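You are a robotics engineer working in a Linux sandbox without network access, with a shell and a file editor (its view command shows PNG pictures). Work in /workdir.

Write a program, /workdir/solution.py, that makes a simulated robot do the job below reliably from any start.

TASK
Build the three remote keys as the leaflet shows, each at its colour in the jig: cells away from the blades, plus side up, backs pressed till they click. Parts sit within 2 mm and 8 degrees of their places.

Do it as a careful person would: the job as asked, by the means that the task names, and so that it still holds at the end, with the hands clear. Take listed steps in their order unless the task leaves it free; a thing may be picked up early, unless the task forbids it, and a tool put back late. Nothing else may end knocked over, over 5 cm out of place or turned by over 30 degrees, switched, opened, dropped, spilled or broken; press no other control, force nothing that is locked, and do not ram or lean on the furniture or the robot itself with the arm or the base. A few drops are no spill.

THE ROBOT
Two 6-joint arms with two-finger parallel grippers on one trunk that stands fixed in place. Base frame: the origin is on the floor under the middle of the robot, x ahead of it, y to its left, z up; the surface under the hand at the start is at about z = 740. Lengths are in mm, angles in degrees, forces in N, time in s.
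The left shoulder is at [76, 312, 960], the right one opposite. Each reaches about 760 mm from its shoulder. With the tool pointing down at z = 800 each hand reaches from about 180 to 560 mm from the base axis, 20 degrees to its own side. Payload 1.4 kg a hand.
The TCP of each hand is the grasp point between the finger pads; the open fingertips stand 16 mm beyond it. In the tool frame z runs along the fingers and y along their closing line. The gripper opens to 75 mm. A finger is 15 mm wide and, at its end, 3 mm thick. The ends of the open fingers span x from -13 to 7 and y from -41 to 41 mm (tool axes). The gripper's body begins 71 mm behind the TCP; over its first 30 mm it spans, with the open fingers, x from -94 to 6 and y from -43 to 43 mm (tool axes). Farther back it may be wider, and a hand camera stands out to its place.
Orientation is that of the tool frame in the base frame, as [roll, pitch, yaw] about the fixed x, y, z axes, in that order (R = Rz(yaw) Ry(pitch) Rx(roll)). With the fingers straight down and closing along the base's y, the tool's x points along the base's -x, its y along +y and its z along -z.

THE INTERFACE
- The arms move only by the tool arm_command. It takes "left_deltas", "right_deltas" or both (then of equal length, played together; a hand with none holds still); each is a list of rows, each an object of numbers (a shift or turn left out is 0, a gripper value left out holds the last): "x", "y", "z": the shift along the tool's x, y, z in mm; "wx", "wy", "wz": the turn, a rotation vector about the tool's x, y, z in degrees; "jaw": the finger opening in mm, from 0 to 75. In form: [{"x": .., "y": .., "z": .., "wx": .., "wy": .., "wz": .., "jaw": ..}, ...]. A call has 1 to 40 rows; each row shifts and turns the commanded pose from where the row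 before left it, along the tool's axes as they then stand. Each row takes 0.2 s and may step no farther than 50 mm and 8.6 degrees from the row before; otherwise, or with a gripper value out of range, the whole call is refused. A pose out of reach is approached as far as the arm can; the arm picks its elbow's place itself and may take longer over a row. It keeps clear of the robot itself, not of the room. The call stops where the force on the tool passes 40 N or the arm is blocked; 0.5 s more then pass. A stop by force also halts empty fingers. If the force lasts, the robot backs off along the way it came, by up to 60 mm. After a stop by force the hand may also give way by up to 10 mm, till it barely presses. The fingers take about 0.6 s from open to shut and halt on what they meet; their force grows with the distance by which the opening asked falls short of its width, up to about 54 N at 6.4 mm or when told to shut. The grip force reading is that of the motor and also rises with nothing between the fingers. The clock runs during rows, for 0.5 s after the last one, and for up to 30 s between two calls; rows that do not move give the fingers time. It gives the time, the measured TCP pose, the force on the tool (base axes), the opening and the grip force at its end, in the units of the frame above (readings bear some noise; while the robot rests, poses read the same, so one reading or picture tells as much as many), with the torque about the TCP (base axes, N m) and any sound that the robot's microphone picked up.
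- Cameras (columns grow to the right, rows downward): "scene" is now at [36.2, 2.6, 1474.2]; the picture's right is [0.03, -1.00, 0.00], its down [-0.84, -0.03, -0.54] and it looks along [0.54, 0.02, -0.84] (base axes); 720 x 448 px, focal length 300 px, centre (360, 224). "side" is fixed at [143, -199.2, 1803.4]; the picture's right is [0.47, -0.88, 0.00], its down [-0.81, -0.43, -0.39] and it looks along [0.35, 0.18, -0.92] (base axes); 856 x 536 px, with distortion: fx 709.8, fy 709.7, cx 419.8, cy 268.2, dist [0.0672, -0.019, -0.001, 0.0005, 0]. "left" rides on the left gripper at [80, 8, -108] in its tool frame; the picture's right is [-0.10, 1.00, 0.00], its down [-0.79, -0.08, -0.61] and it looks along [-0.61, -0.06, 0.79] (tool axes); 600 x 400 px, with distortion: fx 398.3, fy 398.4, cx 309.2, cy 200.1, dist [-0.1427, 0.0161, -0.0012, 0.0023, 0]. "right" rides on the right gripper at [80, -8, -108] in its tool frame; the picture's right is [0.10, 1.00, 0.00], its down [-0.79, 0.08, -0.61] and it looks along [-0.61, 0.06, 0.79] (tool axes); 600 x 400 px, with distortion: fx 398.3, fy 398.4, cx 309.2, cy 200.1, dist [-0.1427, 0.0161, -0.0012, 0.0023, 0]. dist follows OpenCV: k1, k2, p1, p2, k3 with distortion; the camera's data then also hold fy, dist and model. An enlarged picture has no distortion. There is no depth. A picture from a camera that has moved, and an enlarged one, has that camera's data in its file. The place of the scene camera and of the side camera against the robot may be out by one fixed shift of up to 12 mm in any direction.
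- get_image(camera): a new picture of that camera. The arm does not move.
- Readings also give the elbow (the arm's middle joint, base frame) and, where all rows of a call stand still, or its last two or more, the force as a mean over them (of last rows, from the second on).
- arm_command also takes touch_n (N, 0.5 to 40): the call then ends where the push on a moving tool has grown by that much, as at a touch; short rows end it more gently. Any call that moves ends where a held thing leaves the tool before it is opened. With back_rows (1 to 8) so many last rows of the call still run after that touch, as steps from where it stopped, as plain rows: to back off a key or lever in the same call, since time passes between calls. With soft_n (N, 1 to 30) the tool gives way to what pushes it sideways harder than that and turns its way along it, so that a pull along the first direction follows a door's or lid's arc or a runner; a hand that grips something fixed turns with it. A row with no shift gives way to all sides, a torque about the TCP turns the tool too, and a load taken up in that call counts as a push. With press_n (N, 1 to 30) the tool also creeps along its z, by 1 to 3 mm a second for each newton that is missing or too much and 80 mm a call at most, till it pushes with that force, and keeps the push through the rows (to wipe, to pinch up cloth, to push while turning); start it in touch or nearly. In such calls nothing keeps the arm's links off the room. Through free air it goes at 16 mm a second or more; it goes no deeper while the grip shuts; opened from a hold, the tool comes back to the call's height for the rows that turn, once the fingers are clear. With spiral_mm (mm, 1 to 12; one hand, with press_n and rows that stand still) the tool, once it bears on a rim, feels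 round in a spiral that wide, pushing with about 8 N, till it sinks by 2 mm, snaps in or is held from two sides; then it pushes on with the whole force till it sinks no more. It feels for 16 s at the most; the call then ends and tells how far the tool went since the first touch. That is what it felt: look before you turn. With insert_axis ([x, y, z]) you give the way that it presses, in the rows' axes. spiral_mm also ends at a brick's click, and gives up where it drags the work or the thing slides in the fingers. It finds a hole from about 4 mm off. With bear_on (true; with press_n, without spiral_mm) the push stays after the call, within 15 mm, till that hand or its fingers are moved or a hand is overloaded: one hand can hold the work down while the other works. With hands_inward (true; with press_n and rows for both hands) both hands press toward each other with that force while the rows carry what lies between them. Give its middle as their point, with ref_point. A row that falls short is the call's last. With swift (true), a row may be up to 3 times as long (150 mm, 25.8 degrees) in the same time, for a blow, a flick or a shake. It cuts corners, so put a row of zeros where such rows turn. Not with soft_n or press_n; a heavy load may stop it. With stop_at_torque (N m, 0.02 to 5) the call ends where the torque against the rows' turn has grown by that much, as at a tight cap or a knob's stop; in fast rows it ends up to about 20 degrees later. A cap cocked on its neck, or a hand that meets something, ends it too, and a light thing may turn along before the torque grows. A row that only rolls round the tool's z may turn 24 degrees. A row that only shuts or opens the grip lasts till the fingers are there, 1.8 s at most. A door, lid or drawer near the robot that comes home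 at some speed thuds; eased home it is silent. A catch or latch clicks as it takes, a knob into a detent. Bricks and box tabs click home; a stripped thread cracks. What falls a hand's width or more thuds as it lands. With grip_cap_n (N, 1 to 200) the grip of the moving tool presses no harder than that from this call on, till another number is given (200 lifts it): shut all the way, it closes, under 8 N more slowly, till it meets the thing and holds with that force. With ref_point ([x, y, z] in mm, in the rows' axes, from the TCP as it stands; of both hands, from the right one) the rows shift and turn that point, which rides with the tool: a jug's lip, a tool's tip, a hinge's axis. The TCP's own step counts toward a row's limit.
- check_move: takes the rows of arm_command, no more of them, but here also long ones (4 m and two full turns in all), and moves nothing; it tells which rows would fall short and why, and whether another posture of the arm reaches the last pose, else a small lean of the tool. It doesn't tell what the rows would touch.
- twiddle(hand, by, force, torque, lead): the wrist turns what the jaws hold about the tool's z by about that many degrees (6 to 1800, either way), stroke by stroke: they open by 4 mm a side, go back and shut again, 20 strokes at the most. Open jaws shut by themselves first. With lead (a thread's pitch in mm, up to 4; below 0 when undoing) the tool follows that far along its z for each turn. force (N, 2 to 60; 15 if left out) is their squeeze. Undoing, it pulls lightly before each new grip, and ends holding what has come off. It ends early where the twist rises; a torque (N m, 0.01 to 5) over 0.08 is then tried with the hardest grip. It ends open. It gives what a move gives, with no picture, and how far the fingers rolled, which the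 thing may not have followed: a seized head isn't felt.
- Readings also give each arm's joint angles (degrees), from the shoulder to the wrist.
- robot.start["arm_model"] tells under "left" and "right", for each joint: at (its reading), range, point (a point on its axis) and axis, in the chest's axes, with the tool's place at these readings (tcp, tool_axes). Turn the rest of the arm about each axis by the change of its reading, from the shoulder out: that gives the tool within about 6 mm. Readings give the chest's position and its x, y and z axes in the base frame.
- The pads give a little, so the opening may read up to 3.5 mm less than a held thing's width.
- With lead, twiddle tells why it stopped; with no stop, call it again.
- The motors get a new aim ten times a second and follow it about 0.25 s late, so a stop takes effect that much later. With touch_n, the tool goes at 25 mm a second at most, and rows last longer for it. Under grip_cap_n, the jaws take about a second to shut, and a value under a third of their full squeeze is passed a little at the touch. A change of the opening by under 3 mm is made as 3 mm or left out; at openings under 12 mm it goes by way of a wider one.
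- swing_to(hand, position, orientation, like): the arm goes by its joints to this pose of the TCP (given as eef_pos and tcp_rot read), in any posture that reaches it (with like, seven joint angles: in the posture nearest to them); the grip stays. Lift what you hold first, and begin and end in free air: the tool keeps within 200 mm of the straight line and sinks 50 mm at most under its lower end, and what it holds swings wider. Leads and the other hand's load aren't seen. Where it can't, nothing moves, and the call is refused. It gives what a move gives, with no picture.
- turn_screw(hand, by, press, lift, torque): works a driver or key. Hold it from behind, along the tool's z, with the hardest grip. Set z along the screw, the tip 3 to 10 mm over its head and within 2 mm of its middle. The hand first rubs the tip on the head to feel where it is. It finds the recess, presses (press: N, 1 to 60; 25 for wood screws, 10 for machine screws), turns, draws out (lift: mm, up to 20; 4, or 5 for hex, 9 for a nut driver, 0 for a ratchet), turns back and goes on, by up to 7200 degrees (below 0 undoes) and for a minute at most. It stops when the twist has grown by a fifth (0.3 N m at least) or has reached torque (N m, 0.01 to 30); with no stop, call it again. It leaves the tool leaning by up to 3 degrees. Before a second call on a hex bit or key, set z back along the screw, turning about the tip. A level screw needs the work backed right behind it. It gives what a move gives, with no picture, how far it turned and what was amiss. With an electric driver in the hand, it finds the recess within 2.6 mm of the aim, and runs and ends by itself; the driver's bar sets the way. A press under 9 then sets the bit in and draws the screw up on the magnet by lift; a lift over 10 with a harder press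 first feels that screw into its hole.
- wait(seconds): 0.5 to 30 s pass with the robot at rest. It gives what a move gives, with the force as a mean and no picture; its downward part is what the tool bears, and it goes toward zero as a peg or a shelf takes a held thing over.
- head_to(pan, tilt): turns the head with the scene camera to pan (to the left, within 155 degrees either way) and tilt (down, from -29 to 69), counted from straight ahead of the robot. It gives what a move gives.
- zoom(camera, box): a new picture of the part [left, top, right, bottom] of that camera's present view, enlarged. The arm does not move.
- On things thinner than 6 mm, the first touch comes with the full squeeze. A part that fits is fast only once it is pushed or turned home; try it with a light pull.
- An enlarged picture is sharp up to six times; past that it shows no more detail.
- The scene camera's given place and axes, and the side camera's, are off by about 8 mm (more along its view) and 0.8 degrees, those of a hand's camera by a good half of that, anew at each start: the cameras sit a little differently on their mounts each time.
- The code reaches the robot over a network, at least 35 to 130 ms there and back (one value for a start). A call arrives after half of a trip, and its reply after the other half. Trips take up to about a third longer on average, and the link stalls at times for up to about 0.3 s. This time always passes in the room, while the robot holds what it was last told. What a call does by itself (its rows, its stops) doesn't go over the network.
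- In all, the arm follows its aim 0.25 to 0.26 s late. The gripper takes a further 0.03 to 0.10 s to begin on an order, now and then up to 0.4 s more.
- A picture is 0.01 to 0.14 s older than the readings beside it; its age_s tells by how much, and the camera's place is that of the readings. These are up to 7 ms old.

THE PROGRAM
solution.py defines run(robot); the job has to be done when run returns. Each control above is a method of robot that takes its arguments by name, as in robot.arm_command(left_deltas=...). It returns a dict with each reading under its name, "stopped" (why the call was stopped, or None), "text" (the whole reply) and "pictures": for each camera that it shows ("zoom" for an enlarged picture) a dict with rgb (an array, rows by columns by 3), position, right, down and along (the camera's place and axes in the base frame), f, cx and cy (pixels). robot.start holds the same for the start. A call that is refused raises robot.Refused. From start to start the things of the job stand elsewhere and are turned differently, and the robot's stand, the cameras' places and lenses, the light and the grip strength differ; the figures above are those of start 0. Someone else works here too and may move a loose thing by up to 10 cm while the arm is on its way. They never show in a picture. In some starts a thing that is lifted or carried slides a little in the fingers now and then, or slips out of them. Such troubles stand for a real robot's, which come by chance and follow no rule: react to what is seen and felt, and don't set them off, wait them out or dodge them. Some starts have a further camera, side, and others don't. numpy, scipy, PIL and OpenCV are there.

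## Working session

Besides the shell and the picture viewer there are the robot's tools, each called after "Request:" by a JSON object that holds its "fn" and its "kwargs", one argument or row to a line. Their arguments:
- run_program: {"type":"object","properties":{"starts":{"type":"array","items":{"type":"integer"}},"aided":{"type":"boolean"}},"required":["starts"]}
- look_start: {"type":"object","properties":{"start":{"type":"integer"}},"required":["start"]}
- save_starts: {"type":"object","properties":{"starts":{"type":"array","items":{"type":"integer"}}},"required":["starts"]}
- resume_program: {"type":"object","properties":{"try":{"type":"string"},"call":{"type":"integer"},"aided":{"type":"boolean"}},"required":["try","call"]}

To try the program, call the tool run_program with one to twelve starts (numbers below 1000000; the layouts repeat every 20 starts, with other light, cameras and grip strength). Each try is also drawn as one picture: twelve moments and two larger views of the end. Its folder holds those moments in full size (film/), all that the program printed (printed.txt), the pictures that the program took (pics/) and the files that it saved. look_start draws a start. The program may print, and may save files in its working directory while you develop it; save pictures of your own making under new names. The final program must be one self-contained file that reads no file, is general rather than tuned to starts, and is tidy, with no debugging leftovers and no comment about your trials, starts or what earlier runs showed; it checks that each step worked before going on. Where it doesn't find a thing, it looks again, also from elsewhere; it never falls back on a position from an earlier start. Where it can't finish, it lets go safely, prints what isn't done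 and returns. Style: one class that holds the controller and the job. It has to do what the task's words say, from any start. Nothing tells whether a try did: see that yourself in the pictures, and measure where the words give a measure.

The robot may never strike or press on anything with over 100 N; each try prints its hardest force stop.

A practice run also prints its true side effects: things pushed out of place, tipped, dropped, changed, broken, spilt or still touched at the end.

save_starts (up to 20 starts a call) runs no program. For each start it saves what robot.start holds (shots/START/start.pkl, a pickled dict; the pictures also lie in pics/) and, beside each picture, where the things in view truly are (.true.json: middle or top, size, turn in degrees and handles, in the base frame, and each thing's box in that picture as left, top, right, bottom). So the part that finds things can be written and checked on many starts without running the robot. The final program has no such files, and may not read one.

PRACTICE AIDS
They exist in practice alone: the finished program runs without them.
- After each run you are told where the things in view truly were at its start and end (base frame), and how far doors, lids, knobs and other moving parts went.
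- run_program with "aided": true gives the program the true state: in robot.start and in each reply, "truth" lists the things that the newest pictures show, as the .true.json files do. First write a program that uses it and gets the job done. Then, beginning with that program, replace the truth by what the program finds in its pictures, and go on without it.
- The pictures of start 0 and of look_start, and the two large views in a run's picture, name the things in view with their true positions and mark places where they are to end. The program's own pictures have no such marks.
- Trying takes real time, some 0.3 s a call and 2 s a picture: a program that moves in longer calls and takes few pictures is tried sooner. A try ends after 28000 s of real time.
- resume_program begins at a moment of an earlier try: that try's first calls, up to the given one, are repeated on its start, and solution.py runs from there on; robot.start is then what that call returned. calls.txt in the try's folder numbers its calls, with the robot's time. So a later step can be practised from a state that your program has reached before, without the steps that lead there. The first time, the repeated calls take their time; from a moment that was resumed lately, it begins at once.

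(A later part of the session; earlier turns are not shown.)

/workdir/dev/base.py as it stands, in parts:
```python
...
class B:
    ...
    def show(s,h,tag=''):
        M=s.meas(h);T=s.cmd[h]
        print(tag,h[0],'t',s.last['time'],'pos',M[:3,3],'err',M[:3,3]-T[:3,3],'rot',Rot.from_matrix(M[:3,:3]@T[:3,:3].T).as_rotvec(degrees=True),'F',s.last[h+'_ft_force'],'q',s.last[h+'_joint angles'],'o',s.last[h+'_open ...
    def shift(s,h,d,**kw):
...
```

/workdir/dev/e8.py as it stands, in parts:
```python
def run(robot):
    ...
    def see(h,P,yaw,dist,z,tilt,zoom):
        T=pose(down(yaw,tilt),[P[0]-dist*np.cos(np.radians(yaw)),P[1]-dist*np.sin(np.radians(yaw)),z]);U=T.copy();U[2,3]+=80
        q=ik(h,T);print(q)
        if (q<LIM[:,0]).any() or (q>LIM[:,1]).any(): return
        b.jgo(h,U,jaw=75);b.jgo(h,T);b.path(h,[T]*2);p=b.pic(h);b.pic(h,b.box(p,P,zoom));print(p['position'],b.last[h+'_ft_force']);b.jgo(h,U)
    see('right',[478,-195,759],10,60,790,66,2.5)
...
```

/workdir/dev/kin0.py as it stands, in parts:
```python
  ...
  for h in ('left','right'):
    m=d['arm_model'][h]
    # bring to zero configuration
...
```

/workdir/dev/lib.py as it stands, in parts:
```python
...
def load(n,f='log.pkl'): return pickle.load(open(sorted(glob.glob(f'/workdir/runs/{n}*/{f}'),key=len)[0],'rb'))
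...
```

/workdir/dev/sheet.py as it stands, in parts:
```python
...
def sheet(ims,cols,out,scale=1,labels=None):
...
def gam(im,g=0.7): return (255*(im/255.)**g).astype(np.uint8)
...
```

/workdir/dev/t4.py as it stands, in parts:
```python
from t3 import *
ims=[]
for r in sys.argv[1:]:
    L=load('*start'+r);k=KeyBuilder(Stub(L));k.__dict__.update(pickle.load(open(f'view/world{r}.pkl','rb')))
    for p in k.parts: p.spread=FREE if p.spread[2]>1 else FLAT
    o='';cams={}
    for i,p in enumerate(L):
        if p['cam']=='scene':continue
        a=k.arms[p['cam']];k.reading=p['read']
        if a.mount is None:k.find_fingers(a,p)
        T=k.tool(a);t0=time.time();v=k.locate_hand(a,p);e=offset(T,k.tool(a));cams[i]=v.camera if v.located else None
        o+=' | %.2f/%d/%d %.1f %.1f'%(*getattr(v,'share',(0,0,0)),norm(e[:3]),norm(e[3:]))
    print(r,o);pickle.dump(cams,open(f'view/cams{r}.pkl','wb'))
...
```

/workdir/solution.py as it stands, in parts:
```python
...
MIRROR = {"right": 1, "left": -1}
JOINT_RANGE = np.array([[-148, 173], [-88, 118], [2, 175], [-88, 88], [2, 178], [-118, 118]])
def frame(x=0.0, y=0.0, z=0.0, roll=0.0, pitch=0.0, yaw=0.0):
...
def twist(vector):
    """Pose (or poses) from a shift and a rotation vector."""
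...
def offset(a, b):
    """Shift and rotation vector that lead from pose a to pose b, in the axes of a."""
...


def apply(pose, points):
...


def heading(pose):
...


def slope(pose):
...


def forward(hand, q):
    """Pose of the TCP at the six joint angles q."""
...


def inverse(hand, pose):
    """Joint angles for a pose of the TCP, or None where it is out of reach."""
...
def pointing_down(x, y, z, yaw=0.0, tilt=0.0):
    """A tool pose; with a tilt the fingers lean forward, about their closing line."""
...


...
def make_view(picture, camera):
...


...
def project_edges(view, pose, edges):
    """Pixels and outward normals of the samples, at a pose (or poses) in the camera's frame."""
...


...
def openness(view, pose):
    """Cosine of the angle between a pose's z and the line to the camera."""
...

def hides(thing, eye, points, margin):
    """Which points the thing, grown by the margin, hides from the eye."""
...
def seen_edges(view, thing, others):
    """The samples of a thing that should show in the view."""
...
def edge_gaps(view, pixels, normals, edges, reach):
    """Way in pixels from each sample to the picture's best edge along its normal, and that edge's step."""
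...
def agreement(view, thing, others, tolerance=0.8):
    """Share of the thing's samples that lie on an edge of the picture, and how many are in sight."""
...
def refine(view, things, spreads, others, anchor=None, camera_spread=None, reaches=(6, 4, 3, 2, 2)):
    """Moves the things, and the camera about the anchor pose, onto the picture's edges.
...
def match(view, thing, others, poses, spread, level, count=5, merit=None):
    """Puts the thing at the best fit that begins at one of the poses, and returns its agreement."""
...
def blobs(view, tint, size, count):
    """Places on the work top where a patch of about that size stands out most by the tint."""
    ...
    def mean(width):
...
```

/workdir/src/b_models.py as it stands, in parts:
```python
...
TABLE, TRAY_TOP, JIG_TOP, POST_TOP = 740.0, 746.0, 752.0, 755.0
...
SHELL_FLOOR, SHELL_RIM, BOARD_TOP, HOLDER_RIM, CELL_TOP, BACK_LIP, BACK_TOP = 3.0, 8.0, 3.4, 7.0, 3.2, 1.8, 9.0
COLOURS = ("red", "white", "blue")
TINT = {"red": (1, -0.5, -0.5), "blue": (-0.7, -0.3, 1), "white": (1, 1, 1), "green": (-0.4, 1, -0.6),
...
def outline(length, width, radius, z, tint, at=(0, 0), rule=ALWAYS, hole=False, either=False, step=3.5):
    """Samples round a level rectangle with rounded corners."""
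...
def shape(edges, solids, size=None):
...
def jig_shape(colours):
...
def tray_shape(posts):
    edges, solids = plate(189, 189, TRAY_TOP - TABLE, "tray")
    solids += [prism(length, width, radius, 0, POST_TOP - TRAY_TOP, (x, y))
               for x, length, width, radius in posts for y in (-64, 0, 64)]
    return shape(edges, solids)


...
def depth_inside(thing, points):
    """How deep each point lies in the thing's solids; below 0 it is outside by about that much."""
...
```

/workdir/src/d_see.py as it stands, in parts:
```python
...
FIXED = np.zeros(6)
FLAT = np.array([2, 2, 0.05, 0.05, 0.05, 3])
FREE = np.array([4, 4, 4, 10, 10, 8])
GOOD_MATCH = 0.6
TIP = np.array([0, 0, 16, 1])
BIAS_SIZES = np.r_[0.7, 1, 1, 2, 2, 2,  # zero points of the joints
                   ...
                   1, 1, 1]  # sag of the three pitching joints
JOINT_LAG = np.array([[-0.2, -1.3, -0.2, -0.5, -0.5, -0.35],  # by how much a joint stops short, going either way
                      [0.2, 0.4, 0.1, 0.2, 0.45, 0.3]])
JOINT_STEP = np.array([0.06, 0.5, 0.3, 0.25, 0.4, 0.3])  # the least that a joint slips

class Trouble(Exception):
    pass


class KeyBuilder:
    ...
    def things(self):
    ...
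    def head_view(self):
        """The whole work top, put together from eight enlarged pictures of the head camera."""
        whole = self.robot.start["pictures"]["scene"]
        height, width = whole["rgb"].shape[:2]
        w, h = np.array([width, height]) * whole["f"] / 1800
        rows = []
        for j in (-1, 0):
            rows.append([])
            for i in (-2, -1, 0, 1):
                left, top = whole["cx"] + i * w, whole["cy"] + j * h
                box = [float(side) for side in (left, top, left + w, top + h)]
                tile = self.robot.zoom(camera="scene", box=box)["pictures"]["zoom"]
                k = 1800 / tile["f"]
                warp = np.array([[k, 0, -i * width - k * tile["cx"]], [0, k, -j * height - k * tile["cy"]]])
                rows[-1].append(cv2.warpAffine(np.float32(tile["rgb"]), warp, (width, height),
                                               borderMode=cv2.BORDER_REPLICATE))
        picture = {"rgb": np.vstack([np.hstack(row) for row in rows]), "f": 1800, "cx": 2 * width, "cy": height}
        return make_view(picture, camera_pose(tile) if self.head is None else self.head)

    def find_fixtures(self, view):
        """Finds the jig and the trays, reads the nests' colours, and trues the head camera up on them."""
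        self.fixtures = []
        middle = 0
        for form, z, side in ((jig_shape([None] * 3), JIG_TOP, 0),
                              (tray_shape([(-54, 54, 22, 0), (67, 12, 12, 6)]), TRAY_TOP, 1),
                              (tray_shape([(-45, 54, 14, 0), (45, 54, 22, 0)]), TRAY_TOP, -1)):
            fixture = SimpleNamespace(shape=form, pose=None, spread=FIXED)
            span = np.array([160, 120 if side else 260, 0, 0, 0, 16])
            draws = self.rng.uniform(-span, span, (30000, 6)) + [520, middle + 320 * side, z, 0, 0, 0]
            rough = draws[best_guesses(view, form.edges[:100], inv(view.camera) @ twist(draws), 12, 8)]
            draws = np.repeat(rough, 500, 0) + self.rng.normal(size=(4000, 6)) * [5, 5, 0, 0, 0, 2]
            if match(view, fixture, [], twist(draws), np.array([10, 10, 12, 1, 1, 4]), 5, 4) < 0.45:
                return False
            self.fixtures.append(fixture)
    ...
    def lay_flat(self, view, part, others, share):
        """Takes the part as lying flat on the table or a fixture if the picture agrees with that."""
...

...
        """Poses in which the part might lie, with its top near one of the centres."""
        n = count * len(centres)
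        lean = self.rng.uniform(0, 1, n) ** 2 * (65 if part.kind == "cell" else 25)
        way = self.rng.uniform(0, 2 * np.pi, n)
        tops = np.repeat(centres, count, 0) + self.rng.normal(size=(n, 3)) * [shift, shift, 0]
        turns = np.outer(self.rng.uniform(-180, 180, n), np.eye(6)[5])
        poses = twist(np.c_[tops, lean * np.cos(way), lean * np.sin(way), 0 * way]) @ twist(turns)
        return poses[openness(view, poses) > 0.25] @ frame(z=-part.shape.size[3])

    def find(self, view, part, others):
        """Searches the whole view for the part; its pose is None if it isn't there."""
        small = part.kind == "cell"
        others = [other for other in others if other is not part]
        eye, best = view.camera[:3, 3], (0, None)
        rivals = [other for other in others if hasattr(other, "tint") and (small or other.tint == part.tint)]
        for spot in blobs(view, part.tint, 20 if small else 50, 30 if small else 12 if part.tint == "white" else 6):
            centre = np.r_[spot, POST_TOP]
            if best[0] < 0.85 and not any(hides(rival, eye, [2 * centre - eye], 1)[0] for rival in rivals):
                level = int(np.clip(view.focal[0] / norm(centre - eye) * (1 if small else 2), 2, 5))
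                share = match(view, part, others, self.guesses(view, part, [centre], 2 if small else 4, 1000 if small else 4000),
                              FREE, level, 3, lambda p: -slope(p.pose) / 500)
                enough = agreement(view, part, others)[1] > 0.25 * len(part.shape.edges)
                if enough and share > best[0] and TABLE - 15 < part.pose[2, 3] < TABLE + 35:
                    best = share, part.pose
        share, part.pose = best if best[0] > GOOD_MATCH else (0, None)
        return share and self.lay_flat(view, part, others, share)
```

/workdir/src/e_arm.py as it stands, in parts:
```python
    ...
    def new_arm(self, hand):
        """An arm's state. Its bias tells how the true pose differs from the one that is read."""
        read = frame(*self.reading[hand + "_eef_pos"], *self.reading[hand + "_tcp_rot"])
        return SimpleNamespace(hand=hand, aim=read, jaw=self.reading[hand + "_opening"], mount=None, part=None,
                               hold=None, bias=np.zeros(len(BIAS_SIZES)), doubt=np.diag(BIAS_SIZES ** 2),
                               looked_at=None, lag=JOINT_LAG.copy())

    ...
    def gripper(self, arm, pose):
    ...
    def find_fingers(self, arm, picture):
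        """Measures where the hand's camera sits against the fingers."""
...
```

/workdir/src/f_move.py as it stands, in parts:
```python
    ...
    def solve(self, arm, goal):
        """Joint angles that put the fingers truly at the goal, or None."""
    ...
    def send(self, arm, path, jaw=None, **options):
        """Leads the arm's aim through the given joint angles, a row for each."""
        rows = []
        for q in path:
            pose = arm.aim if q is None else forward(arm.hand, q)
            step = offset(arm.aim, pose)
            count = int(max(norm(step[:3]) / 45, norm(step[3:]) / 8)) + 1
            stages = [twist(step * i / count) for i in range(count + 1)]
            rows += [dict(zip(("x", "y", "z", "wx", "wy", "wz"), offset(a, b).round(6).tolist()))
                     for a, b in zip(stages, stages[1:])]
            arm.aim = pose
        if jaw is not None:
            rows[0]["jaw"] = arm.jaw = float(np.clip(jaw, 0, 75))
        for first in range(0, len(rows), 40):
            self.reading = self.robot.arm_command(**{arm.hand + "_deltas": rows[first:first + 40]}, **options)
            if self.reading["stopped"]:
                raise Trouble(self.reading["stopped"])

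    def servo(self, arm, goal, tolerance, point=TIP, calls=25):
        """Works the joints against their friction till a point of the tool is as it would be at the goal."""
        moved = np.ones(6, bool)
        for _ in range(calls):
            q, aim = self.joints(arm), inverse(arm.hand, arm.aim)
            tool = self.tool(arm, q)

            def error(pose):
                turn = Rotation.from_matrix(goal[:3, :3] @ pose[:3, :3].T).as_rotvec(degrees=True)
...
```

View /workdir/view/a.png

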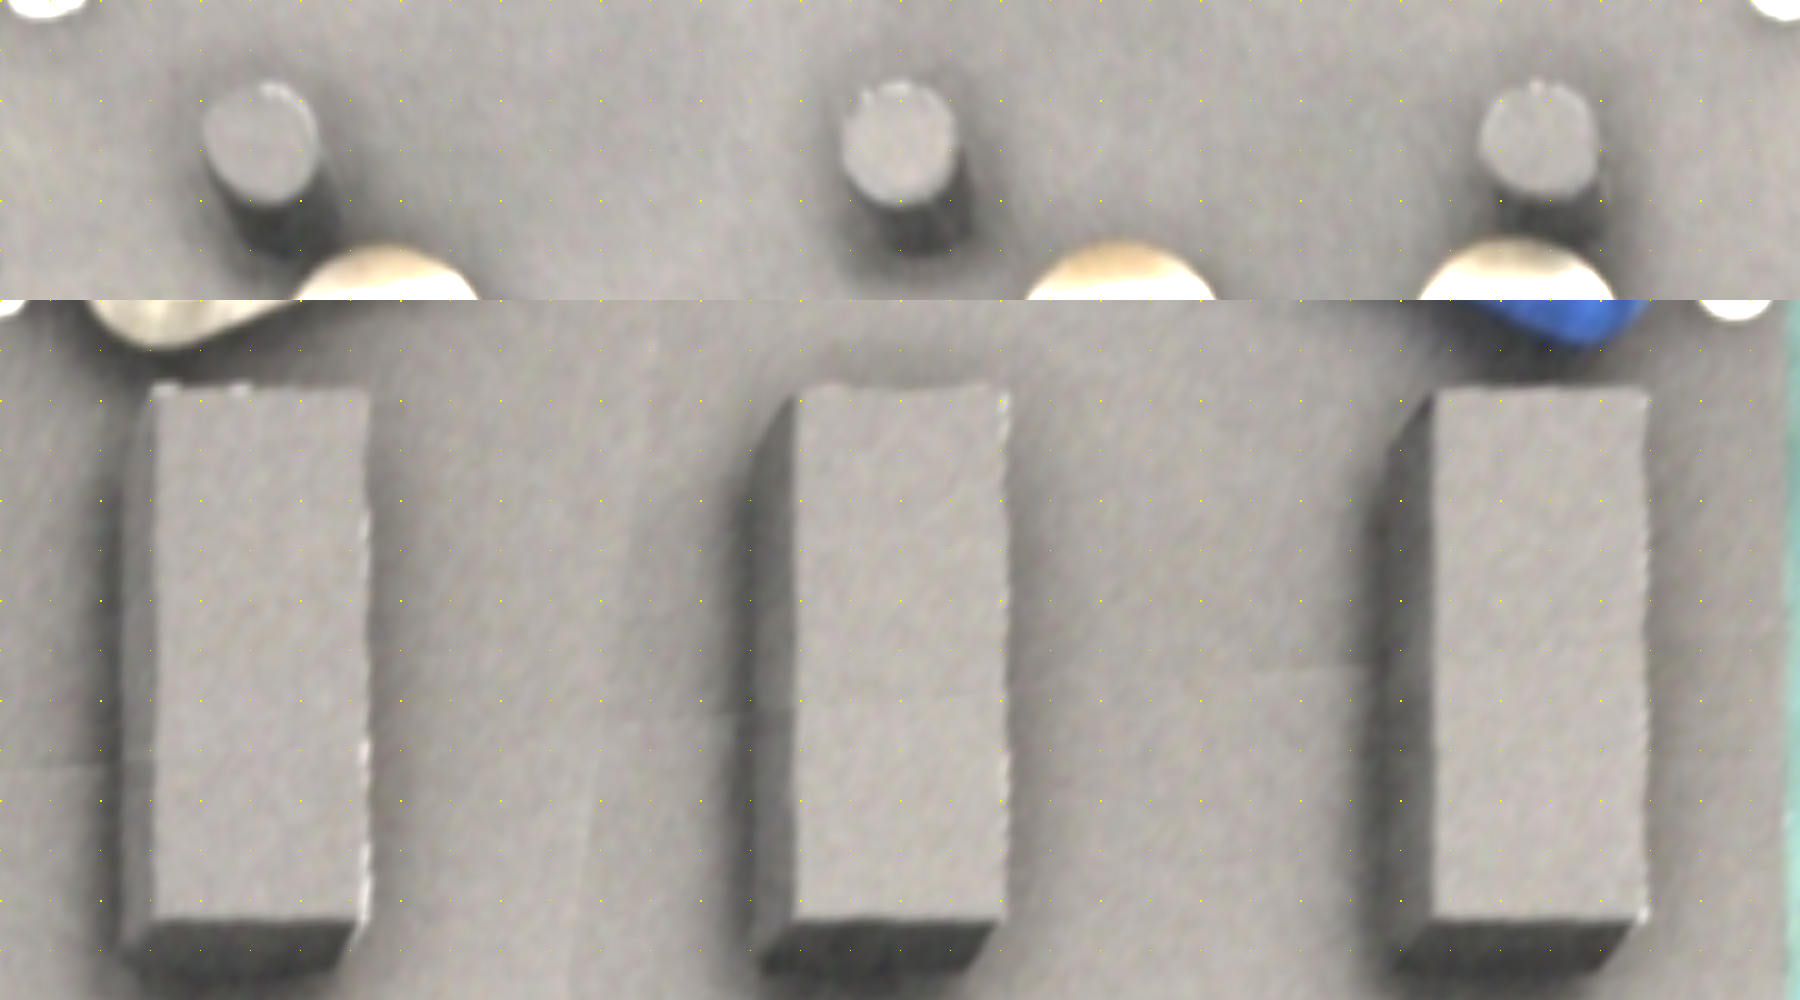

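```bash
cd /workdir && export OMP_NUM_THREADS=1 && python3 - <<'E'
s=open('src/d_see.py').read()
s=s.replace("(67, 12, 12, 6)","(CELL_POST_X, 11.7, 11.7, 5.85)").replace("(45, 54, 22, 0)","(45, 53.4, 21.4, 0)")
a=s.index("    def find(self, view")
s=s[:a]+'''    def lean_on_post(self, view, cell, others, post):
        """Fits a cell that has slid off the post and leans against it."""
        poses = np.array([post @ frame(yaw=yaw) @ frame(5.85 + 9 / np.tan(np.radians(lean)), pitch=lean) @ frame(-10)
                          for yaw in range(0, 360, 6) for lean in range(27, 66, 3)])
        cell.spread = LEANING
        return match(view, cell, others, poses[openness(view, poses) > 0.15], LEANING, 2, 4)

    def find(self, view, part, others, near=None, reach=np.inf):
        """Searches the view for the part, and puts it at the best match if that is good enough."""
        small = part.kind == "cell"
        others = [other for other in others if other is not part]
        rivals = [other for other in others if hasattr(other, "tint") and (small or other.tint == part.tint)]
        eye, trial = view.camera[:3, 3], SimpleNamespace(**vars(part))
        spots = [] if near is None else [(near, None)]
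        if small:
            posts = [self.fixtures[1].pose @ frame(CELL_POST_X, y) for y in POST_ROWS]
            spots += [(post[:3, 3], post) for post in posts]
        count = 40 if small else 12 if part.tint == "white" else 6
        spots += [(np.r_[spot, POST_TOP], None) for spot in blobs(view, part.tint, 20 if small else 50, count)]

        def taken(point):
            return any(hides(rival, eye, [2 * point - eye], 1)[0] for rival in rivals)

        best = 0
        for centre, post in spots:
            if best > 0.9 or (near is not None and norm(centre - near) > reach) or (post is None and taken(centre)):
                continue
            if post is None:
                level = int(np.clip(view.focal[0] / norm(centre - eye) * (1 if small else 2), 2, 5))
                poses = self.guesses(view, part, centre, 2.5 if small else 4, 1500 if small else 5000)
                share = match(view, trial, others, poses, FREE, level, 3, lambda thing: -slope(thing.pose) / 500)
                share = self.lay_flat(view, trial, others, share) if share > 0.5 else 0
                share -= 0.25 * (small and trial.spread is FREE)
            else:
                share = self.lean_on_post(view, trial, others, post) * 0.9
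            top = (trial.pose @ [0, 0, part.shape.size[3], 1])[:3]
            if (share > max(best, GOOD_MATCH - 0.15 * (post is not None)) and not taken(top)
                    and TABLE - 10 < top[2] < TABLE + 45
                    and agreement(view, trial, others)[1] > 0.25 * len(part.shape.edges)):
                best, part.pose, part.spread = share, trial.pose, trial.spread
        return best

    def track(self, view, part, others):
        """Fits the part where it was last seen, or searches round there. Tells whether it was found."""
        others = [other for other in others if other is not part]
        trial = SimpleNamespace(**vars(part))
        refine(view, [trial], [trial.spread], others)
        share = agreement(view, trial, others)[0]
        if share > 0.65:
            if trial.spread is FREE:
                self.lay_flat(view, trial, others, share)
            part.pose, part.spread = trial.pose, trial.spread
            return True
        return self.find(view, part, others, (part.pose @ [0, 0, part.shape.size[3], 1])[:3], 30) > 0

    def survey(self, lost):
        """Looks for the given parts with the head camera, both arms being out of its way."""
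        for arm in self.arms.values():
            self.park(arm)
        for part in lost:
            part.pose = None
        view = self.head_view()
        if self.jig is None and not self.find_fixtures(view):
            raise Trouble("the jig and the trays are not in sight")
        for part in lost:
            self.find(view, part, self.things())

'''
s=s.replace('''    def guesses(self, view, part, centres, shift, count):
        """Poses in which the part might lie, with its top near one of the centres."""
        n = count * len(centres)
''','''    def guesses(self, view, part, centre, shift, n):
        """Poses in which the part might lie, with its top near the centre."""
''').replace("np.repeat(centres, count, 0) +","centre +")
s=s.replace("GOOD_MATCH = 0.6\n","LEANING = np.array([0.7, 0.7, 0.3, 2, 2, 0.01])\nGOOD_MATCH = 0.6\n",1)
s=s.replace('''JOINT_LAG = np.array([[-0.2, -1.3, -0.2, -0.5, -0.5, -0.35],''','''JOINT_STIFFNESS = np.array([80, 80, 80, 10, 10, 10])  # N m / rad
JOINT_LAG = np.array([[-0.17, -1.3, -0.3, -0.6, -0.4, -0.35],''').replace("[0.2, 0.4, 0.1, 0.2, 0.45, 0.3]])","[0.19, 0.7, 0.5, 0.3, 0.42, 0.3]])")
open('src/d_see.py','w').write(s)
s=open('src/b_models.py').read()
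s=s.replace("NEST_PITCH, DOT_X, HOLDER_X = 75.0, -52.0, -15.0","NEST_PITCH, DOT_X, HOLDER_X, CELL_POST_X, POST_ROWS = 75.0, -52.0, -15.0, 65.8, (-64, 0, 64)").replace("for y in (-64, 0, 64)]","for y in POST_ROWS]")
open('src/b_models.py','w').write(s)
s=open('src/f_move.py').read()
a=s.index("    def servo(")
s=s[:a]+'''    def glide(self, arm, goals, pace=20, jaw=None):
        """Moves through the poses without dipping between them, at so many mm a row."""
        path, start = [], self.joints(arm)
        for goal in goals:
            end = self.solve(arm, goal)
            if end is None:
                raise Trouble("a pose is out of reach")
            first, last = forward(arm.hand, start), forward(arm.hand, end)
            count = int(max(norm((last - first)[:3, 3]) / pace, abs(end - start).max() / 5)) + 1
            lead = arm.lag.mean(0) + np.clip((end - start) / JOINT_STEP, -1, 1) * (arm.lag[1] - arm.lag[0]) / 2
            for share in np.arange(1, count + 1) / count:
                q = start + share * (end - start)
                pose = forward(arm.hand, q)
                level = inverse(arm.hand, frame(z=first[2, 3] + share * (last - first)[2, 3] - pose[2, 3]) @ pose)
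                path.append((q if level is None else level) + lead)
            start = end
        self.send(arm, path, jaw)

    def rise(self, arm):
        """Lifts the hand to the height at which it clears everything on the table."""
        tool = self.tool(arm)
        if (tool @ TIP)[2] < CARRY_HEIGHT - 8:
            stages = [frame(z=9) @ tool, above(frame(z=9) @ tool)]
            self.glide(arm, [stage for stage in stages if self.solve(arm, stage) is not None]
                       or [above(tool @ frame(z=-30))], 6)

    def travel(self, arm, goal, jaw=None):
        for other in self.arms.values():
            if other is not arm:
                self.park(other)
        self.rise(arm)
        self.glide(arm, [goal], 20 if arm.part else 35, jaw)

    def park(self, arm):
        m = MIRROR[arm.hand]
        goal = pointing_down(250, -420 * m, 960, -30 * m)
        if norm(offset(self.tool(arm), goal)) > 40:
            self.rise(arm)
            self.glide(arm, [goal], 40)

    def set_jaw(self, arm, opening):
        self.send(arm, [None] * 3, opening)

    def servo(self, arm, goal, tolerance, point=TIP, calls=20):
        """Works the joints against their friction till a point of the tool is as it would be at the goal.

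        The tolerance is given along and about the room's axes. Returns the number of moves made.
        """
        def error(pose):
            turn = Rotation.from_matrix(goal[:3, :3] @ pose[:3, :3].T).as_rotvec(degrees=True)
            return np.r_[((goal - pose) @ point)[:3], turn] / tolerance

        moved = np.ones(6, bool)
        for call in range(calls):
            q, aim = self.joints(arm), arm.aim
            miss = error(self.tool(arm, q))
            if abs(miss).max() < 1:
                return call
            rates = np.array([(miss - error(self.tool(arm, q + 0.01 * e))) / 0.01 for e in np.eye(6)]).T
            free = np.ones(6)
            for j in (1, 2, 4, 5, 3, 0):
                used = rates * free
                way = np.linalg.solve(used.T @ used + 0.01 * np.eye(6), used.T @ miss)
                free[j] = abs(way[j]) > JOINT_STEP[j] * self.rng.uniform(0.3, 0.7)
            sign = np.sign(way) * free
            lead = np.where(sign > 0, arm.lag[1], arm.lag[0]) + way
            lead = np.where(~moved & (sign * (aim - q - lead) > -0.1), aim - q + sign * 0.15, lead)
            middle, half = arm.lag.mean(0), np.maximum(arm.lag[1] - arm.lag[0], 0) / 2
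            lead = np.where(free, lead, np.clip(aim - q, middle - 0.7 * half, middle + 0.7 * half))
            self.send(arm, [q + lead])
            now = self.joints(arm)
            moved = sign * (now - q) > 0.4 * JOINT_STEP
            for j in np.flatnonzero(moved):
                side = int(sign[j] > 0)
                arm.lag[side, j] += 0.3 * np.clip(q[j] + lead[j] - now[j] - arm.lag[side, j], -0.5, 0.5)
            arm.lag = np.clip(arm.lag, JOINT_LAG - 0.6, JOINT_LAG + 0.6)
        return calls

    def push(self, arm, force, point=TIP, rows=3):
        """Leads the aim on so far that a point of the tool presses with this force on what it touches."""
        q = self.joints(arm)
        tool = self.tool(arm, q)
        rates = np.array([((self.tool(arm, q + 0.01 * e) - tool) @ point)[:3] for e in np.eye(6)]) / np.radians(10)
        lead = np.degrees(rates @ force / JOINT_STIFFNESS)
        goal = q + arm.lag.mean(0) + lead
        self.send(arm, np.linspace(arm.aim, goal, rows + 1)[1:])

'''
s=s.replace('''            pose = arm.aim if q is None else forward(arm.hand, q)
            step = offset(arm.aim, pose)
''','''            q = arm.aim if q is None else np.clip(q, JOINT_RANGE[:, 0] + [1, 1, 17, 1, 1, 1], JOINT_RANGE[:, 1] - 1)
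            step = offset(forward(arm.hand, arm.aim), forward(arm.hand, q))
''').replace("            arm.aim = pose\n","            arm.aim = q\n")
open('src/f_move.py','w').write(s)
s=open('src/e_arm.py').read()
s=s.replace('''        read = frame(*self.reading[hand + "_eef_pos"], *self.reading[hand + "_tcp_rot"])
        return SimpleNamespace(hand=hand, aim=read,''','''        aim = np.delete(self.reading[hand + "_joint angles"], 2).astype(float)
        return SimpleNamespace(hand=hand, aim=aim,''')
s+='''    def look(self, arm, *parts):
        """Takes a picture with the hand's camera: finds the hand, its hold and the given parts in it."""
        picture = self.robot.get_image(camera=arm.hand)["pictures"][arm.hand]
        if arm.part:
            self.check_hold(arm, picture)
        view = self.locate_hand(arm, picture)
        if arm.part:
            arm.part.pose = self.tool(arm) @ arm.hold
        view.others = self.things() + [self.gripper(arm, self.tool(arm))]
        for part in parts:
            if not self.track(view, part, view.others):
                part.pose = None
                raise Trouble(f"a {part.kind} is not where it was")
        return view

    def check_hold(self, arm, picture):
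        """Measures how the part sits in the fingers."""
        view, fingers = make_view(picture, arm.mount), [self.gripper(arm, np.eye(4))]
        held = SimpleNamespace(shape=arm.part.shape, pose=arm.hold)
        spread = HELD / 2 if arm.part.kind == "cell" else HELD
        refine(view, [held], [spread], fingers)
        share = agreement(view, held, fingers)[0]
        if share < 0.7:
            poses = arm.hold @ twist(self.rng.normal(size=(5000, 6)) * HELD * 2)
            share = match(view, held, fingers, poses, spread, 3)
        view.share = share
        self.held_view = view, held, fingers
        if share < 0.4:
            raise Trouble(f"a {arm.part.kind} has left the fingers")
        arm.hold = held.pose

    def calibrate(self, arm):
        """Shows the fingers to the hand's camera against the jig, and finds the hand for the first time."""
        m = MIRROR[arm.hand]
        for shift in (0, -20, 20, -40):
            x, y, _, _ = self.jig.pose @ [shift - 100, -50 * m, 0, 1]
            self.travel(arm, pointing_down(x, y, JIG_TOP + 100, 15 * m, 15), 70)
            picture = self.robot.get_image(camera=arm.hand)["pictures"][arm.hand]
            self.find_fingers(arm, picture)
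            if arm.mount is not None and self.locate_hand(arm, picture).located:
                return
        raise Trouble(f"the {arm.hand} hand's camera can't be placed")

'''
open('src/e_arm.py','w').write(s)
s=open('src/d_see.py').read()
s=s.replace("GOOD_MATCH = 0.6\n","HELD = np.array([1, 1, 1, 3, 3, 3])\nGOOD_MATCH = 0.6\n",1)
s=s.replace('''

class Trouble''','''CARRY_HEIGHT = 795.0
GRIPS = {  # where a part is gripped: x, top and depth of the wall, and its width for each turn of the hand
    "shell": (3, SHELL_RIM, 5.0, {0: 38, 180: 38}),
    "board": (HOLDER_X, HOLDER_RIM, 3.1, dict.fromkeys(range(0, 360, 15), 24.8)),
    "cell": (0, CELL_TOP, 3.0, dict.fromkeys(range(0, 360, 10), 20)),
    "back": (0, BACK_TOP - 1, 4.5, {0: 38, 180: 38, 90: 68, 270: 68})}


def above(tool, height=CARRY_HEIGHT):
    """The pose drawn up and back till the fingertips are at that height."""
    way = [0, 0, 0.4] - tool[:3, 2]
    return frame(*way * max(height - (tool @ TIP)[2], 0) / way[2]) @ tool


class Trouble''',1)
open('src/d_see.py','w').write(s)
E
cat > src/g_plan.py <<'E'
    # ------------------------------------------------------------ choosing a grasp

    def strain(self, arm, tool):
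        """How awkward a pose and the way down to it are for the arm; infinite if out of reach."""
        joints = [self.solve(arm, tool)]
        joints.append(None if joints[0] is None else self.solve(arm, above(frame(z=10) @ tool)))
        if joints[1] is None:
            return np.inf
        elbow = min(q[2] for q in joints)
        room = min(np.minimum(q - JOINT_RANGE[:, 0], JOINT_RANGE[:, 1] - q).min() for q in joints)
        if elbow < 30 or room < 8:
            return np.inf
        return (180 - slope(tool) + 0.1 * abs(joints[0][5]) + max(65 - elbow, 0) ** 2 / 30 + max(20 - room, 0))

    def crowding(self, tool, opening, skip=None):
        """How near the hand comes to anything at this pose; infinite if it would run into it."""
        points = [(x, sign * (opening / 2 + y), z) for z, rear, thickness in ((16, -5, 2.7), (9, -12, 4), (0, -20, 5.5))
                  for x in np.linspace(rear, 5.8, 4) for y in (0, thickness) for sign in (1, -1)]
        points += [(x, y, z) for x, z in ((97, -95), (110, -115)) for y in (-28, -14, 0, 14, 28)]
        points = apply(frame(z=2.5) @ tool, np.array(points))
        gap = min([points[:, 2].min() - TABLE]
                  + [-depth_inside(thing, points).max() for thing in self.things() if thing is not skip])
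        return np.inf if gap < 0.3 else 15 * max(2.3 - gap, 0)

    def grasps(self, part):
        """Ways to grip the part: the tool's pose against it, the width and the opening before."""
        x, top, depth, widths = GRIPS[part.kind]
        lean = slope(part.pose)
        depth += 2 * (part.kind == "cell" and lean > 15)
        for turn, width in widths.items():
            if abs((part.pose @ frame(yaw=turn))[2, 1]) < (0.2 if part.kind == "cell" else 0.45):
                for tilt in np.arange(-5 * round(lean / 5) - 5, 48 + lean, 5):
                    along, angle = np.clip(tilt / 10, -2.5, 2.5), np.radians(abs(tilt))
                    bite = max((depth - (5.2 - abs(along)) * np.sin(angle)) / max(np.cos(angle), 0.7), 1.5)
                    pose = pointing_down(x, 0, top, turn, tilt) @ frame(-along, 0, bite - TIP[2])
                    yield SimpleNamespace(pose=pose, width=width, opening=min(width + (5 if part.kind == "board" else 9), 75))

    def plan(self, part, seat):
        """The best arm and grasp for the part, and by what turn it goes on to its seat, if it can."""
        turns = {"cell": range(0, 360, 15), "back": (0, 180)}.get(part.kind, (0,))
        options = []
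        for grasp in self.grasps(part):
            tool = part.pose @ grasp.pose
            for arm in self.arms.values():
                if inverse(arm.hand, tool @ frame(z=-25)) is not None or inverse(arm.hand, tool) is not None:
                    cost = self.strain(arm, tool) + 15 * (grasp.width > 60) + 20 * abs(tool[2, 1])
                    options.append((cost, arm, grasp))
        best = np.inf, None, None, None
        for cost, arm, grasp in sorted(options, key=lambda option: option[0]):
            if cost < best[0]:
                cost += self.crowding(part.pose @ grasp.pose, grasp.opening, part)
            if cost < best[0]:
                ways = [(70, None)]
                if part.kind != "cell" or part.spread is FLAT:
                    ways += [(1.5 * self.strain(arm, seat @ frame(yaw=turn) @ grasp.pose), turn) for turn in turns]
                extra, turn = min(ways, key=lambda way: way[0])
                if cost + extra < best[0]:
                    best = cost + extra, arm, grasp, turn
        return best

E
cat > src/h_job.py <<'E'
    # ------------------------------------------------------------ handling the parts

    def pick(self, part, seat):
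        """Picks the part up. Returns the arm, and the turn by which it can go straight to its seat."""
        for _ in range(4):
            _, arm, grasp, turn = self.plan(part, seat)
            if arm is None:
                raise Trouble(f"a {part.kind} lies out of reach")
            self.travel(arm, above(frame(z=5) @ part.pose @ grasp.pose), max(grasp.opening, 45))
            before = part.pose
            self.look(arm, part)
            if norm(offset(before, part.pose)) < 12:
                break
        self.glide(arm, [frame(z=15) @ part.pose @ grasp.pose], 10, grasp.opening)
        self.look(arm, part)
        side = min((grasp.opening - grasp.width) / 4, 1.2)
        self.servo(arm, frame(z=8) @ part.pose @ grasp.pose, [1.5, 1.5, 2, 2, 2, 2])
        self.look(arm, part)
        if norm(offset(before, part.pose)) > 20:
            raise Trouble(f"a {part.kind} has moved")
        for slack in (1, 1.3, 1.6):
            if not self.servo(arm, part.pose @ grasp.pose, slack * np.array([side, side, 0.6, 1.2, 2, 2]), calls=12):
                break
            self.look(arm, part)
        tool = self.tool(arm)
        self.set_jaw(arm, grasp.width - 3)
        middle = inv(tool) @ part.pose @ [GRIPS[part.kind][0], 0, 0, 1]
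        arm.part, arm.hold = part, frame(y=-middle[1]) @ inv(tool) @ part.pose
        self.rise(arm)
        self.look(arm)
        return arm, turn

    def bring(self, arm, goal, tolerance, rounds=3, calls=15):
        """Moves the held part to the goal, till a new picture finds it there."""
        for i in range(rounds):
            if not self.servo(arm, goal @ inv(arm.hold), (1 + 0.2 * i) * np.array(tolerance), arm.hold[:, 3], calls):
                return True
            self.look(arm)
        return False

    def let_go(self, arm, gap):
        part, arm.part = arm.part, None
        part.pose, part.spread = self.tool(arm) @ arm.hold, FREE
        self.set_jaw(arm, arm.jaw + 3 + gap)
        self.rise(arm)

    def set_down(self, arm, seat):
        """Lays the held part flat on a free place in front of the jig, to be gripped anew."""
        part, options = arm.part, []
        others = [other for other in self.parts if other is not part and other.pose is not None]
        for y in np.arange(-150, 151, 50):
            spot = (self.jig.pose @ [-160 if part.kind == "shell" else -135, y - self.jig.pose[1, 3], 0, 1])[:2]
            if all(norm(spot - other.pose[:2, 3]) > 95 for other in others):
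                for turn in range(-180, 180, 15):
                    wrong = {"cell": 0, "back": 90 - abs(abs(turn) - 90)}.get(part.kind, abs(turn))
                    flat = frame(*spot, TABLE, yaw=heading(seat) + turn) @ inv(arm.hold)
                    for lean in (0, -12, 12, -24, 24):
                        tool = flat @ frame(z=16, pitch=lean) @ frame(z=-16)
                        options.append((0.3 * wrong + 2 * abs(lean) + 0.1 * abs(y - 0.5 * seat[1, 3]), tool))
        best = np.inf, None
        for cost, tool in sorted(options, key=lambda option: option[0]):
            cost += 0.5 * self.strain(arm, tool) if cost < best[0] else 0
            cost += self.crowding(frame(z=5) @ tool, arm.jaw, part) if cost < best[0] else 0
            best = min(best, (cost, tool), key=lambda option: option[0])
        if best[1] is None:
            raise Trouble("there is no place to set a part down")
        goal = best[1] @ arm.hold
        self.travel(arm, above(frame(z=10) @ best[1]))
        for height, tolerance in ((12, [4, 4, 3, 3, 3, 4]), (0, [4, 4, 0.8, 1.5, 1.5, 4])):
            self.look(arm)
            tool = goal @ inv(arm.hold)
            rim = np.array(outline(*part.shape.size[:3], 0, "white"))[:, :3]
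            tips = np.array([(x, y * arm.jaw / 2, 16) for x in (-5.2, 5.2) for y in (-1, 1)])
            lowest = np.vstack([apply(goal, rim), apply(tool, tips)])[:, 2].min()
            self.servo(arm, frame(z=TABLE + height - lowest) @ tool, tolerance, arm.hold[:, 3], 6)
        self.let_go(arm, 8)
        self.look(arm, part)

    def seat_of(self, kind, colour):
        """The pose that a part has in the finished key."""
        built = self.built[colour]
        if kind == "shell":
            return self.nests[colour]
        if kind == "cell":
            return built["board"].pose @ frame(HOLDER_X, 0, BOARD_TOP)
        return built["shell"].pose @ frame(z=SHELL_FLOOR if kind == "board" else SHELL_RIM - BACK_LIP)

    def fetch(self, part, colour):
        """Gets the part into a hand that can take it to its seat, and takes it above that."""
        for _ in range(4):
            seat = self.seat_of(part.kind, colour)
            arm, turn = self.pick(part, seat)
            if turn is not None:
                self.travel(arm, above(frame(z=10) @ seat @ frame(yaw=turn) @ inv(arm.hold), CARRY_HEIGHT + 5))
                return arm, turn
            self.set_down(arm, seat)
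        raise Trouble(f"no grasp takes a {part.kind} to its place")

    def insert(self, arm, colour, turn):
        part = arm.part
        mouth, end, play, gap = {"shell": (3.1, 0.5, 0.7, 6), "board": (5, 0.3, 0.4, 1.5),
                                 "cell": (3.6, 3.3, 0.3, 3), "back": (1.8, 0.5, 0.3, 6)}[part.kind]

        def goal(height):
            return frame(z=height) @ self.seat_of(part.kind, colour) @ frame(yaw=turn)

        self.look(arm)
        self.glide(arm, [goal(mouth + 12) @ inv(arm.hold)], 10)
        self.look(arm)
        angles = [3, 3, 10] if part.kind == "cell" else [1.5, 1.2, 1.3 * play]
        self.bring(arm, goal(mouth + 2), [play, play, 1.2, *angles])
        self.bring(arm, goal(end), [play, play, 0.6, *angles], 2, 10)
        self.let_go(arm, gap)
        self.look(arm, part)
        self.built[colour][part.kind] = part

    def prepare(self):
        self.built = {colour: {} for colour in COLOURS}
        self.reading = self.robot.head_to(pan=0, tilt=57)
        self.survey(self.parts)
        for hand in ("right", "left"):
            self.calibrate(self.arms[hand])

E
cat > dev/dbg.py <<'E'

import pickle,os,time,traceback
np.set_printoptions(precision=1,suppress=True,linewidth=200)
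def p6(T): return np.r_[T[:3,3],Rotation.from_matrix(T[:3,:3]).as_euler('xyz',degrees=True)]
def fm(v): return '['+' '.join('%.1f'%x for x in v)+']'
def draw(im,view,things,others,sc=1):
    for t in things:
        e=seen_edges(view,t,others)
        if not len(e):continue
        u,n=project_edges(view,inv(view.camera)@t.pose,e);gp,s=edge_gaps(view,u,n,e,2)
        for a,b,k in zip((u+.5)*sc-.5,n,(abs(gp)<.8)&(s>3)):
            d=b[::-1]*[1,-1]*1.3;cv2.line(im,tuple(((a-d)*16).astype(int)),tuple(((a+d)*16).astype(int)),(0,255,255) if k else (255,0,255),1,cv2.LINE_AA,4)
class Spy:
    def __init__(s,r): s.r=r;s.start=r.start;s.Refused=r.Refused;s.n=0;s.pic=None;s.truth=None;s.calls=[];s.f=open('log.txt','w');s.depth=0
    def log(s,*a): print(s.n,' '*s.depth,*a,file=s.f,flush=True)
    def __getattr__(s,name):
        def f(**k):
            s.n+=1;r=getattr(s.r,name)(**k)
            if r.get('pictures'): s.pic=list(r['pictures'].values())[0];s.truth=r.get('truth')
            if 'time' in r and 'left_eef_pos' in r: s.calls.append((s.n,{a:b for a,b in r.items() if a not in('pictures','truth')},{h:a.aim.copy() for h,a in s.k.arms.items()}))
            if r.get('stopped'): s.log('STOPPED',r['stopped'])
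            for l in r['text'].split('\n'):
                if any(w in l.lower() for w in('sound','click','thud','heard')): s.log('SOUND',l,[a for a in r if 'left' not in a and 'right' not in a])
            return r
        return f
class Debug(KeyBuilder):
    def __init__(s,robot):
        super().__init__(Spy(robot));s.robot.k=s;s.log=s.robot.log;s.looks={};s.states={}
    def state(s):
        return pickle.dumps(dict(head=s.head,fix=[f.pose for f in s.fixtures],nests=s.nests,parts=[(p.pose,[n for n in('FIXED','FLAT','FREE','LEANING') if globals()[n] is p.spread]) for p in s.parts],
          built={c:{k:s.ix(p) for k,p in b.items()} for c,b in s.built.items()},arms={h:{**vars(a),'part':s.ix(a.part)} for h,a in s.arms.items()},reading={a:b for a,b in s.reading.items() if a not in('pictures','truth','text','arm_model')}))
    def ix(s,p): return None if p is None else [q is p for q in s.parts].index(True)
    def restore(s,b):
        d=pickle.loads(b);s.head=d['head'];s.nests=d['nests'];s.fixtures=[SimpleNamespace(shape=f,pose=p,spread=FIXED) for f,p in zip([jig_shape(list(s.nests)),tray_shape(LEFT_POSTS),tray_shape(RIGHT_POSTS)],d['fix'])];s.jig=s.fixtures[0]
        for p,(T,n) in zip(s.parts,d['parts']):p.pose=T;p.spread=globals()[n[0]]
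        s.built={c:{k:s.parts[i] for k,i in b.items()} for c,b in d['built'].items()};s.reading=d['reading']
        for h,a in d['arms'].items(): vars(s.arms[h]).update(a);s.arms[h].part=None if a['part'] is None else s.parts[a['part']]
    def locate_hand(s,arm,picture):
        T=s.tool(arm);v=super().locate_hand(arm,picture);s.lv=v;v.jump=offset(T,s.tool(arm));return v
    def look(s,arm,*parts,**k):
        st=s.state();s.lv=None;s.held_view=None;n=s.robot.n+1
        try: return super().look(arm,*parts,**k)
        finally:
            p=s.robot.pic;v=s.lv;im=cv2.resize((255*(p['rgb'][:,:,::-1]/255.)**.7).astype(np.uint8),None,fx=1.5,fy=1.5,interpolation=cv2.INTER_CUBIC);o='look '+arm.hand[0]
            s.looks[n]=dict(state=st,hand=arm.hand,parts=[s.ix(q) for q in parts],cam={a:b for a,b in p.items() if a!='rgb'},q=s.joints(arm),tool=s.tool(arm),share=getattr(v,'share',None),truth=s.robot.truth)
            cv2.imwrite(f'r{n:04d}.png',p['rgb'][:,:,::-1])
            if v is not None:
                ot=s.things()+[s.gripper(arm,s.tool(arm))];draw(im,v,[t for t in s.things() if t is not arm.part],ot,1.5)
                o+=' cam %.2f/%d/%d'%getattr(v,'share',(0,0,0))+' jump %.1f %.1f'%(norm(v.jump[:3]),norm(v.jump[3:]))
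            if s.held_view:
                hv,h,f=s.held_view;draw(im,hv,[h],f,1.5);o+=' held %.2f '%hv.share+fm(p6(frame(pitch=180)@h.pose))+(' at '+fm(p6(arm.part.pose)) if arm.part and arm.part.pose is not None else '')
            for q in parts: o+=f' {q.kind} '+('LOST' if q.pose is None else '%.2f '%agreement(v,q,ot)[0]+fm(p6(q.pose))+('F' if q.spread is FLAT else ''))
            s.log(o);cv2.imwrite(f'o{n:04d}.jpg',im,[1,88])
    def servo(s,arm,goal,tolerance,point=TIP,*a,**k):
        n=super().servo(arm,goal,tolerance,point,*a,**k);T=s.tool(arm)
        s.log('servo',n,'left',fm(np.r_[((T-goal)@point)[:3],Rotation.from_matrix(T[:3,:3]@goal[:3,:3].T).as_rotvec(degrees=True)]),'F',fm(s.reading[arm.hand+'_ft_force']));return n
    def set_jaw(s,arm,o):
        super().set_jaw(arm,o);s.log('jaw %.1f'%o,s.reading[arm.hand+'_opening'],s.reading[arm.hand+'_gripper_force'])
    def plan(s,part,seat):
        t=time.time();r=super().plan(part,seat)
        if r[1]: T=part.pose@r[2].pose;s.log('plan %.0f'%r[0],r[1].hand,'turn',r[3],'tool',fm(p6(T@frame(pitch=180))),'w',r[2].width,'%.1fs'%(time.time()-t))
        return r
    def finish(s):
        pickle.dump(dict(looks=s.looks,states=s.states,calls=s.robot.calls),open('dbg.pkl','wb'))
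def _wrap(name):
    def f(s,*a,**k):
        if s.jig is not None: s.states.setdefault(s.robot.n,s.state())
        s.log(name.upper(),*[getattr(x,'hand',None) or (f'{x.kind}{s.ix(x)}' if hasattr(x,'kind') else x if isinstance(x,(str,int)) else '') for x in a]);s.robot.depth+=1
        try: return getattr(KeyBuilder,name)(s,*a,**k)
        except Trouble as e: s.log('TROUBLE',name,e);raise
        finally:
            s.robot.depth-=1
            if s.jig is not None: s.states[s.robot.n]=s.state()
    setattr(Debug,name,f)
for _n in('pick','set_down','insert','survey','calibrate','press','nudge','fit_part','recover','let_go','turn_over','drag'):
    if hasattr(KeyBuilder,_n):_wrap(_n)
def run(robot):
    k=Debug(robot)
    try: main(k)
    except Exception: print(traceback.format_exc()[-700:]);k.log(traceback.format_exc())
    finally: k.finish()
E
python3 - <<'E'
s=open('/workdir/src/d_see.py').read()
s=s.replace("tray_shape([(-54, 54, 22, 0), (CELL_POST_X, 11.7, 11.7, 5.85)])","tray_shape(LEFT_POSTS)").replace("tray_shape([(-45, 54, 14, 0), (45, 53.4, 21.4, 0)])","tray_shape(RIGHT_POSTS)")
open('/workdir/src/d_see.py','w').write(s)
s=open('/workdir/src/b_models.py').read()
s=s.replace('COLOURS = ("red"','''LEFT_POSTS = ((-54, 53.4, 21.4, 0), (CELL_POST_X, 11.7, 11.7, 5.85))  # x, length, width, corner radius
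RIGHT_POSTS = ((-45, 46, 14, 0), (45, 53.4, 21.4, 0))
COLOURS = ("red"''')
open('/workdir/src/b_models.py','w').write(s)
E
cat > dev/mk.py <<'E'
# usage: mk.py MAIN [RUN CALL]  -> builds solution.py with the debugging harness (and a saved state)
import sys,glob,pickle,base64,zlib
s=''.join(open(f).read() for f in sorted(glob.glob('/workdir/src/[a-y]_*.py')))+open('/workdir/dev/dbg.py').read()+open(f'/workdir/dev/{sys.argv[1]}.py').read()
if len(sys.argv)>2:
    d=pickle.load(open(glob.glob(f'/workdir/runs/{sys.argv[2]}*/dbg.pkl')[0],'rb'))['states'][int(sys.argv[3])]
    s+=f'\nimport base64,zlib\nSTATE=zlib.decompress(base64.b64decode({base64.b64encode(zlib.compress(d))!r}))\n'
compile(s,'s','exec');open('/workdir/solution.py','w').write(s)
E
cat > dev/ov.py <<'E'
import sys,glob,cv2
from sheet import *
r=sorted(glob.glob(f'/workdir/runs/{sys.argv[1]}*'),key=len)[0];N=eval(sys.argv[2]);cols=int(sys.argv[3]) if len(sys.argv)>3 else 3;mode=sys.argv[4] if len(sys.argv)>4 else 'o'
def get(n):
    if mode=='r':return gam(cv2.resize(cv2.imread(f'{r}/r{n:04d}.png'),None,fx=1.5,fy=1.5,interpolation=cv2.INTER_CUBIC))[30:390,230:690]
    im=cv2.imread(f'{r}/o{n:04d}.jpg');return im[30:390,230:690] if mode=='o' else cv2.resize(im,(600,400),interpolation=cv2.INTER_AREA)
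sheet([get(n) for n in N],cols,'/workdir/view/a.png',1,list(N))
E
cat > dev/m1.py <<'E'
def main(k):
    k.prepare()
    for i in (1,3,9,7):
        arm,turn=k.fetch(k.parts[i],'white');k.insert(arm,'white',turn)
E
sed -i "s/load('\*start'+r)/load('0[01][09]*start'+r)/" dev/t3.py dev/t4.py; python3 dev/t3.py 5 6 19 12 3| grep -v True.\\[; python3 dev/mk.py m1
```

```text
  t 1.7 4.3 q [0.99 0.98 1.   0.86 0.85 0.85 0.99 0.98 0.99 0.96 0.9  0.88] shift [6.33 8.58] scale 0.9992
     back white [ 0.72  0.45 -1.22] 12 12 False
     cell white [-0.11  0.4  -0.39] 41 39 False
     cell white [ 0.41 -0.3  -0.08] 48 43 False
  t 1.6 3.8 q [0.99 0.97 1.   0.88 0.86 0.85 0.98 0.99 0.98 0.97 1.   0.59] shift [-9.21 11.92] scale 0.9996
     back white [ 0.63 -0.13 -1.55] 21 21 False
     cell white [-0.48 -0.34  0.08] 51 56 False
  t 1.6 3.8 q [0.95 0.98 1.   0.84 0.84 0.82 0.98 1.   0.99 0.97 0.99 0.88] shift [-19.11  10.14] scale 1.0005
     shell red [-39.99  -4.32  -0.  ] 0 0 True
     back white [-1.07 -0.09  1.68] 12 12 False
     cell white [ 0.34 -0.09  0.27] 56 52 False
  t 1.6 4.4 q [0.93 0.96 1.   0.89 0.86 0.81 0.86 1.   0.98 1.   1.   0.89] shift [-0.37  3.22] scale 0.9994
  t 1.6 4.2 q [1.   0.98 1.   0.88 0.85 0.84 0.99 0.99 0.93 0.99 0.97 0.89] shift [ 6.95 -1.43] scale 1.0009
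     back blue [-1.27  0.49  1.8 ] 7 7 False
```

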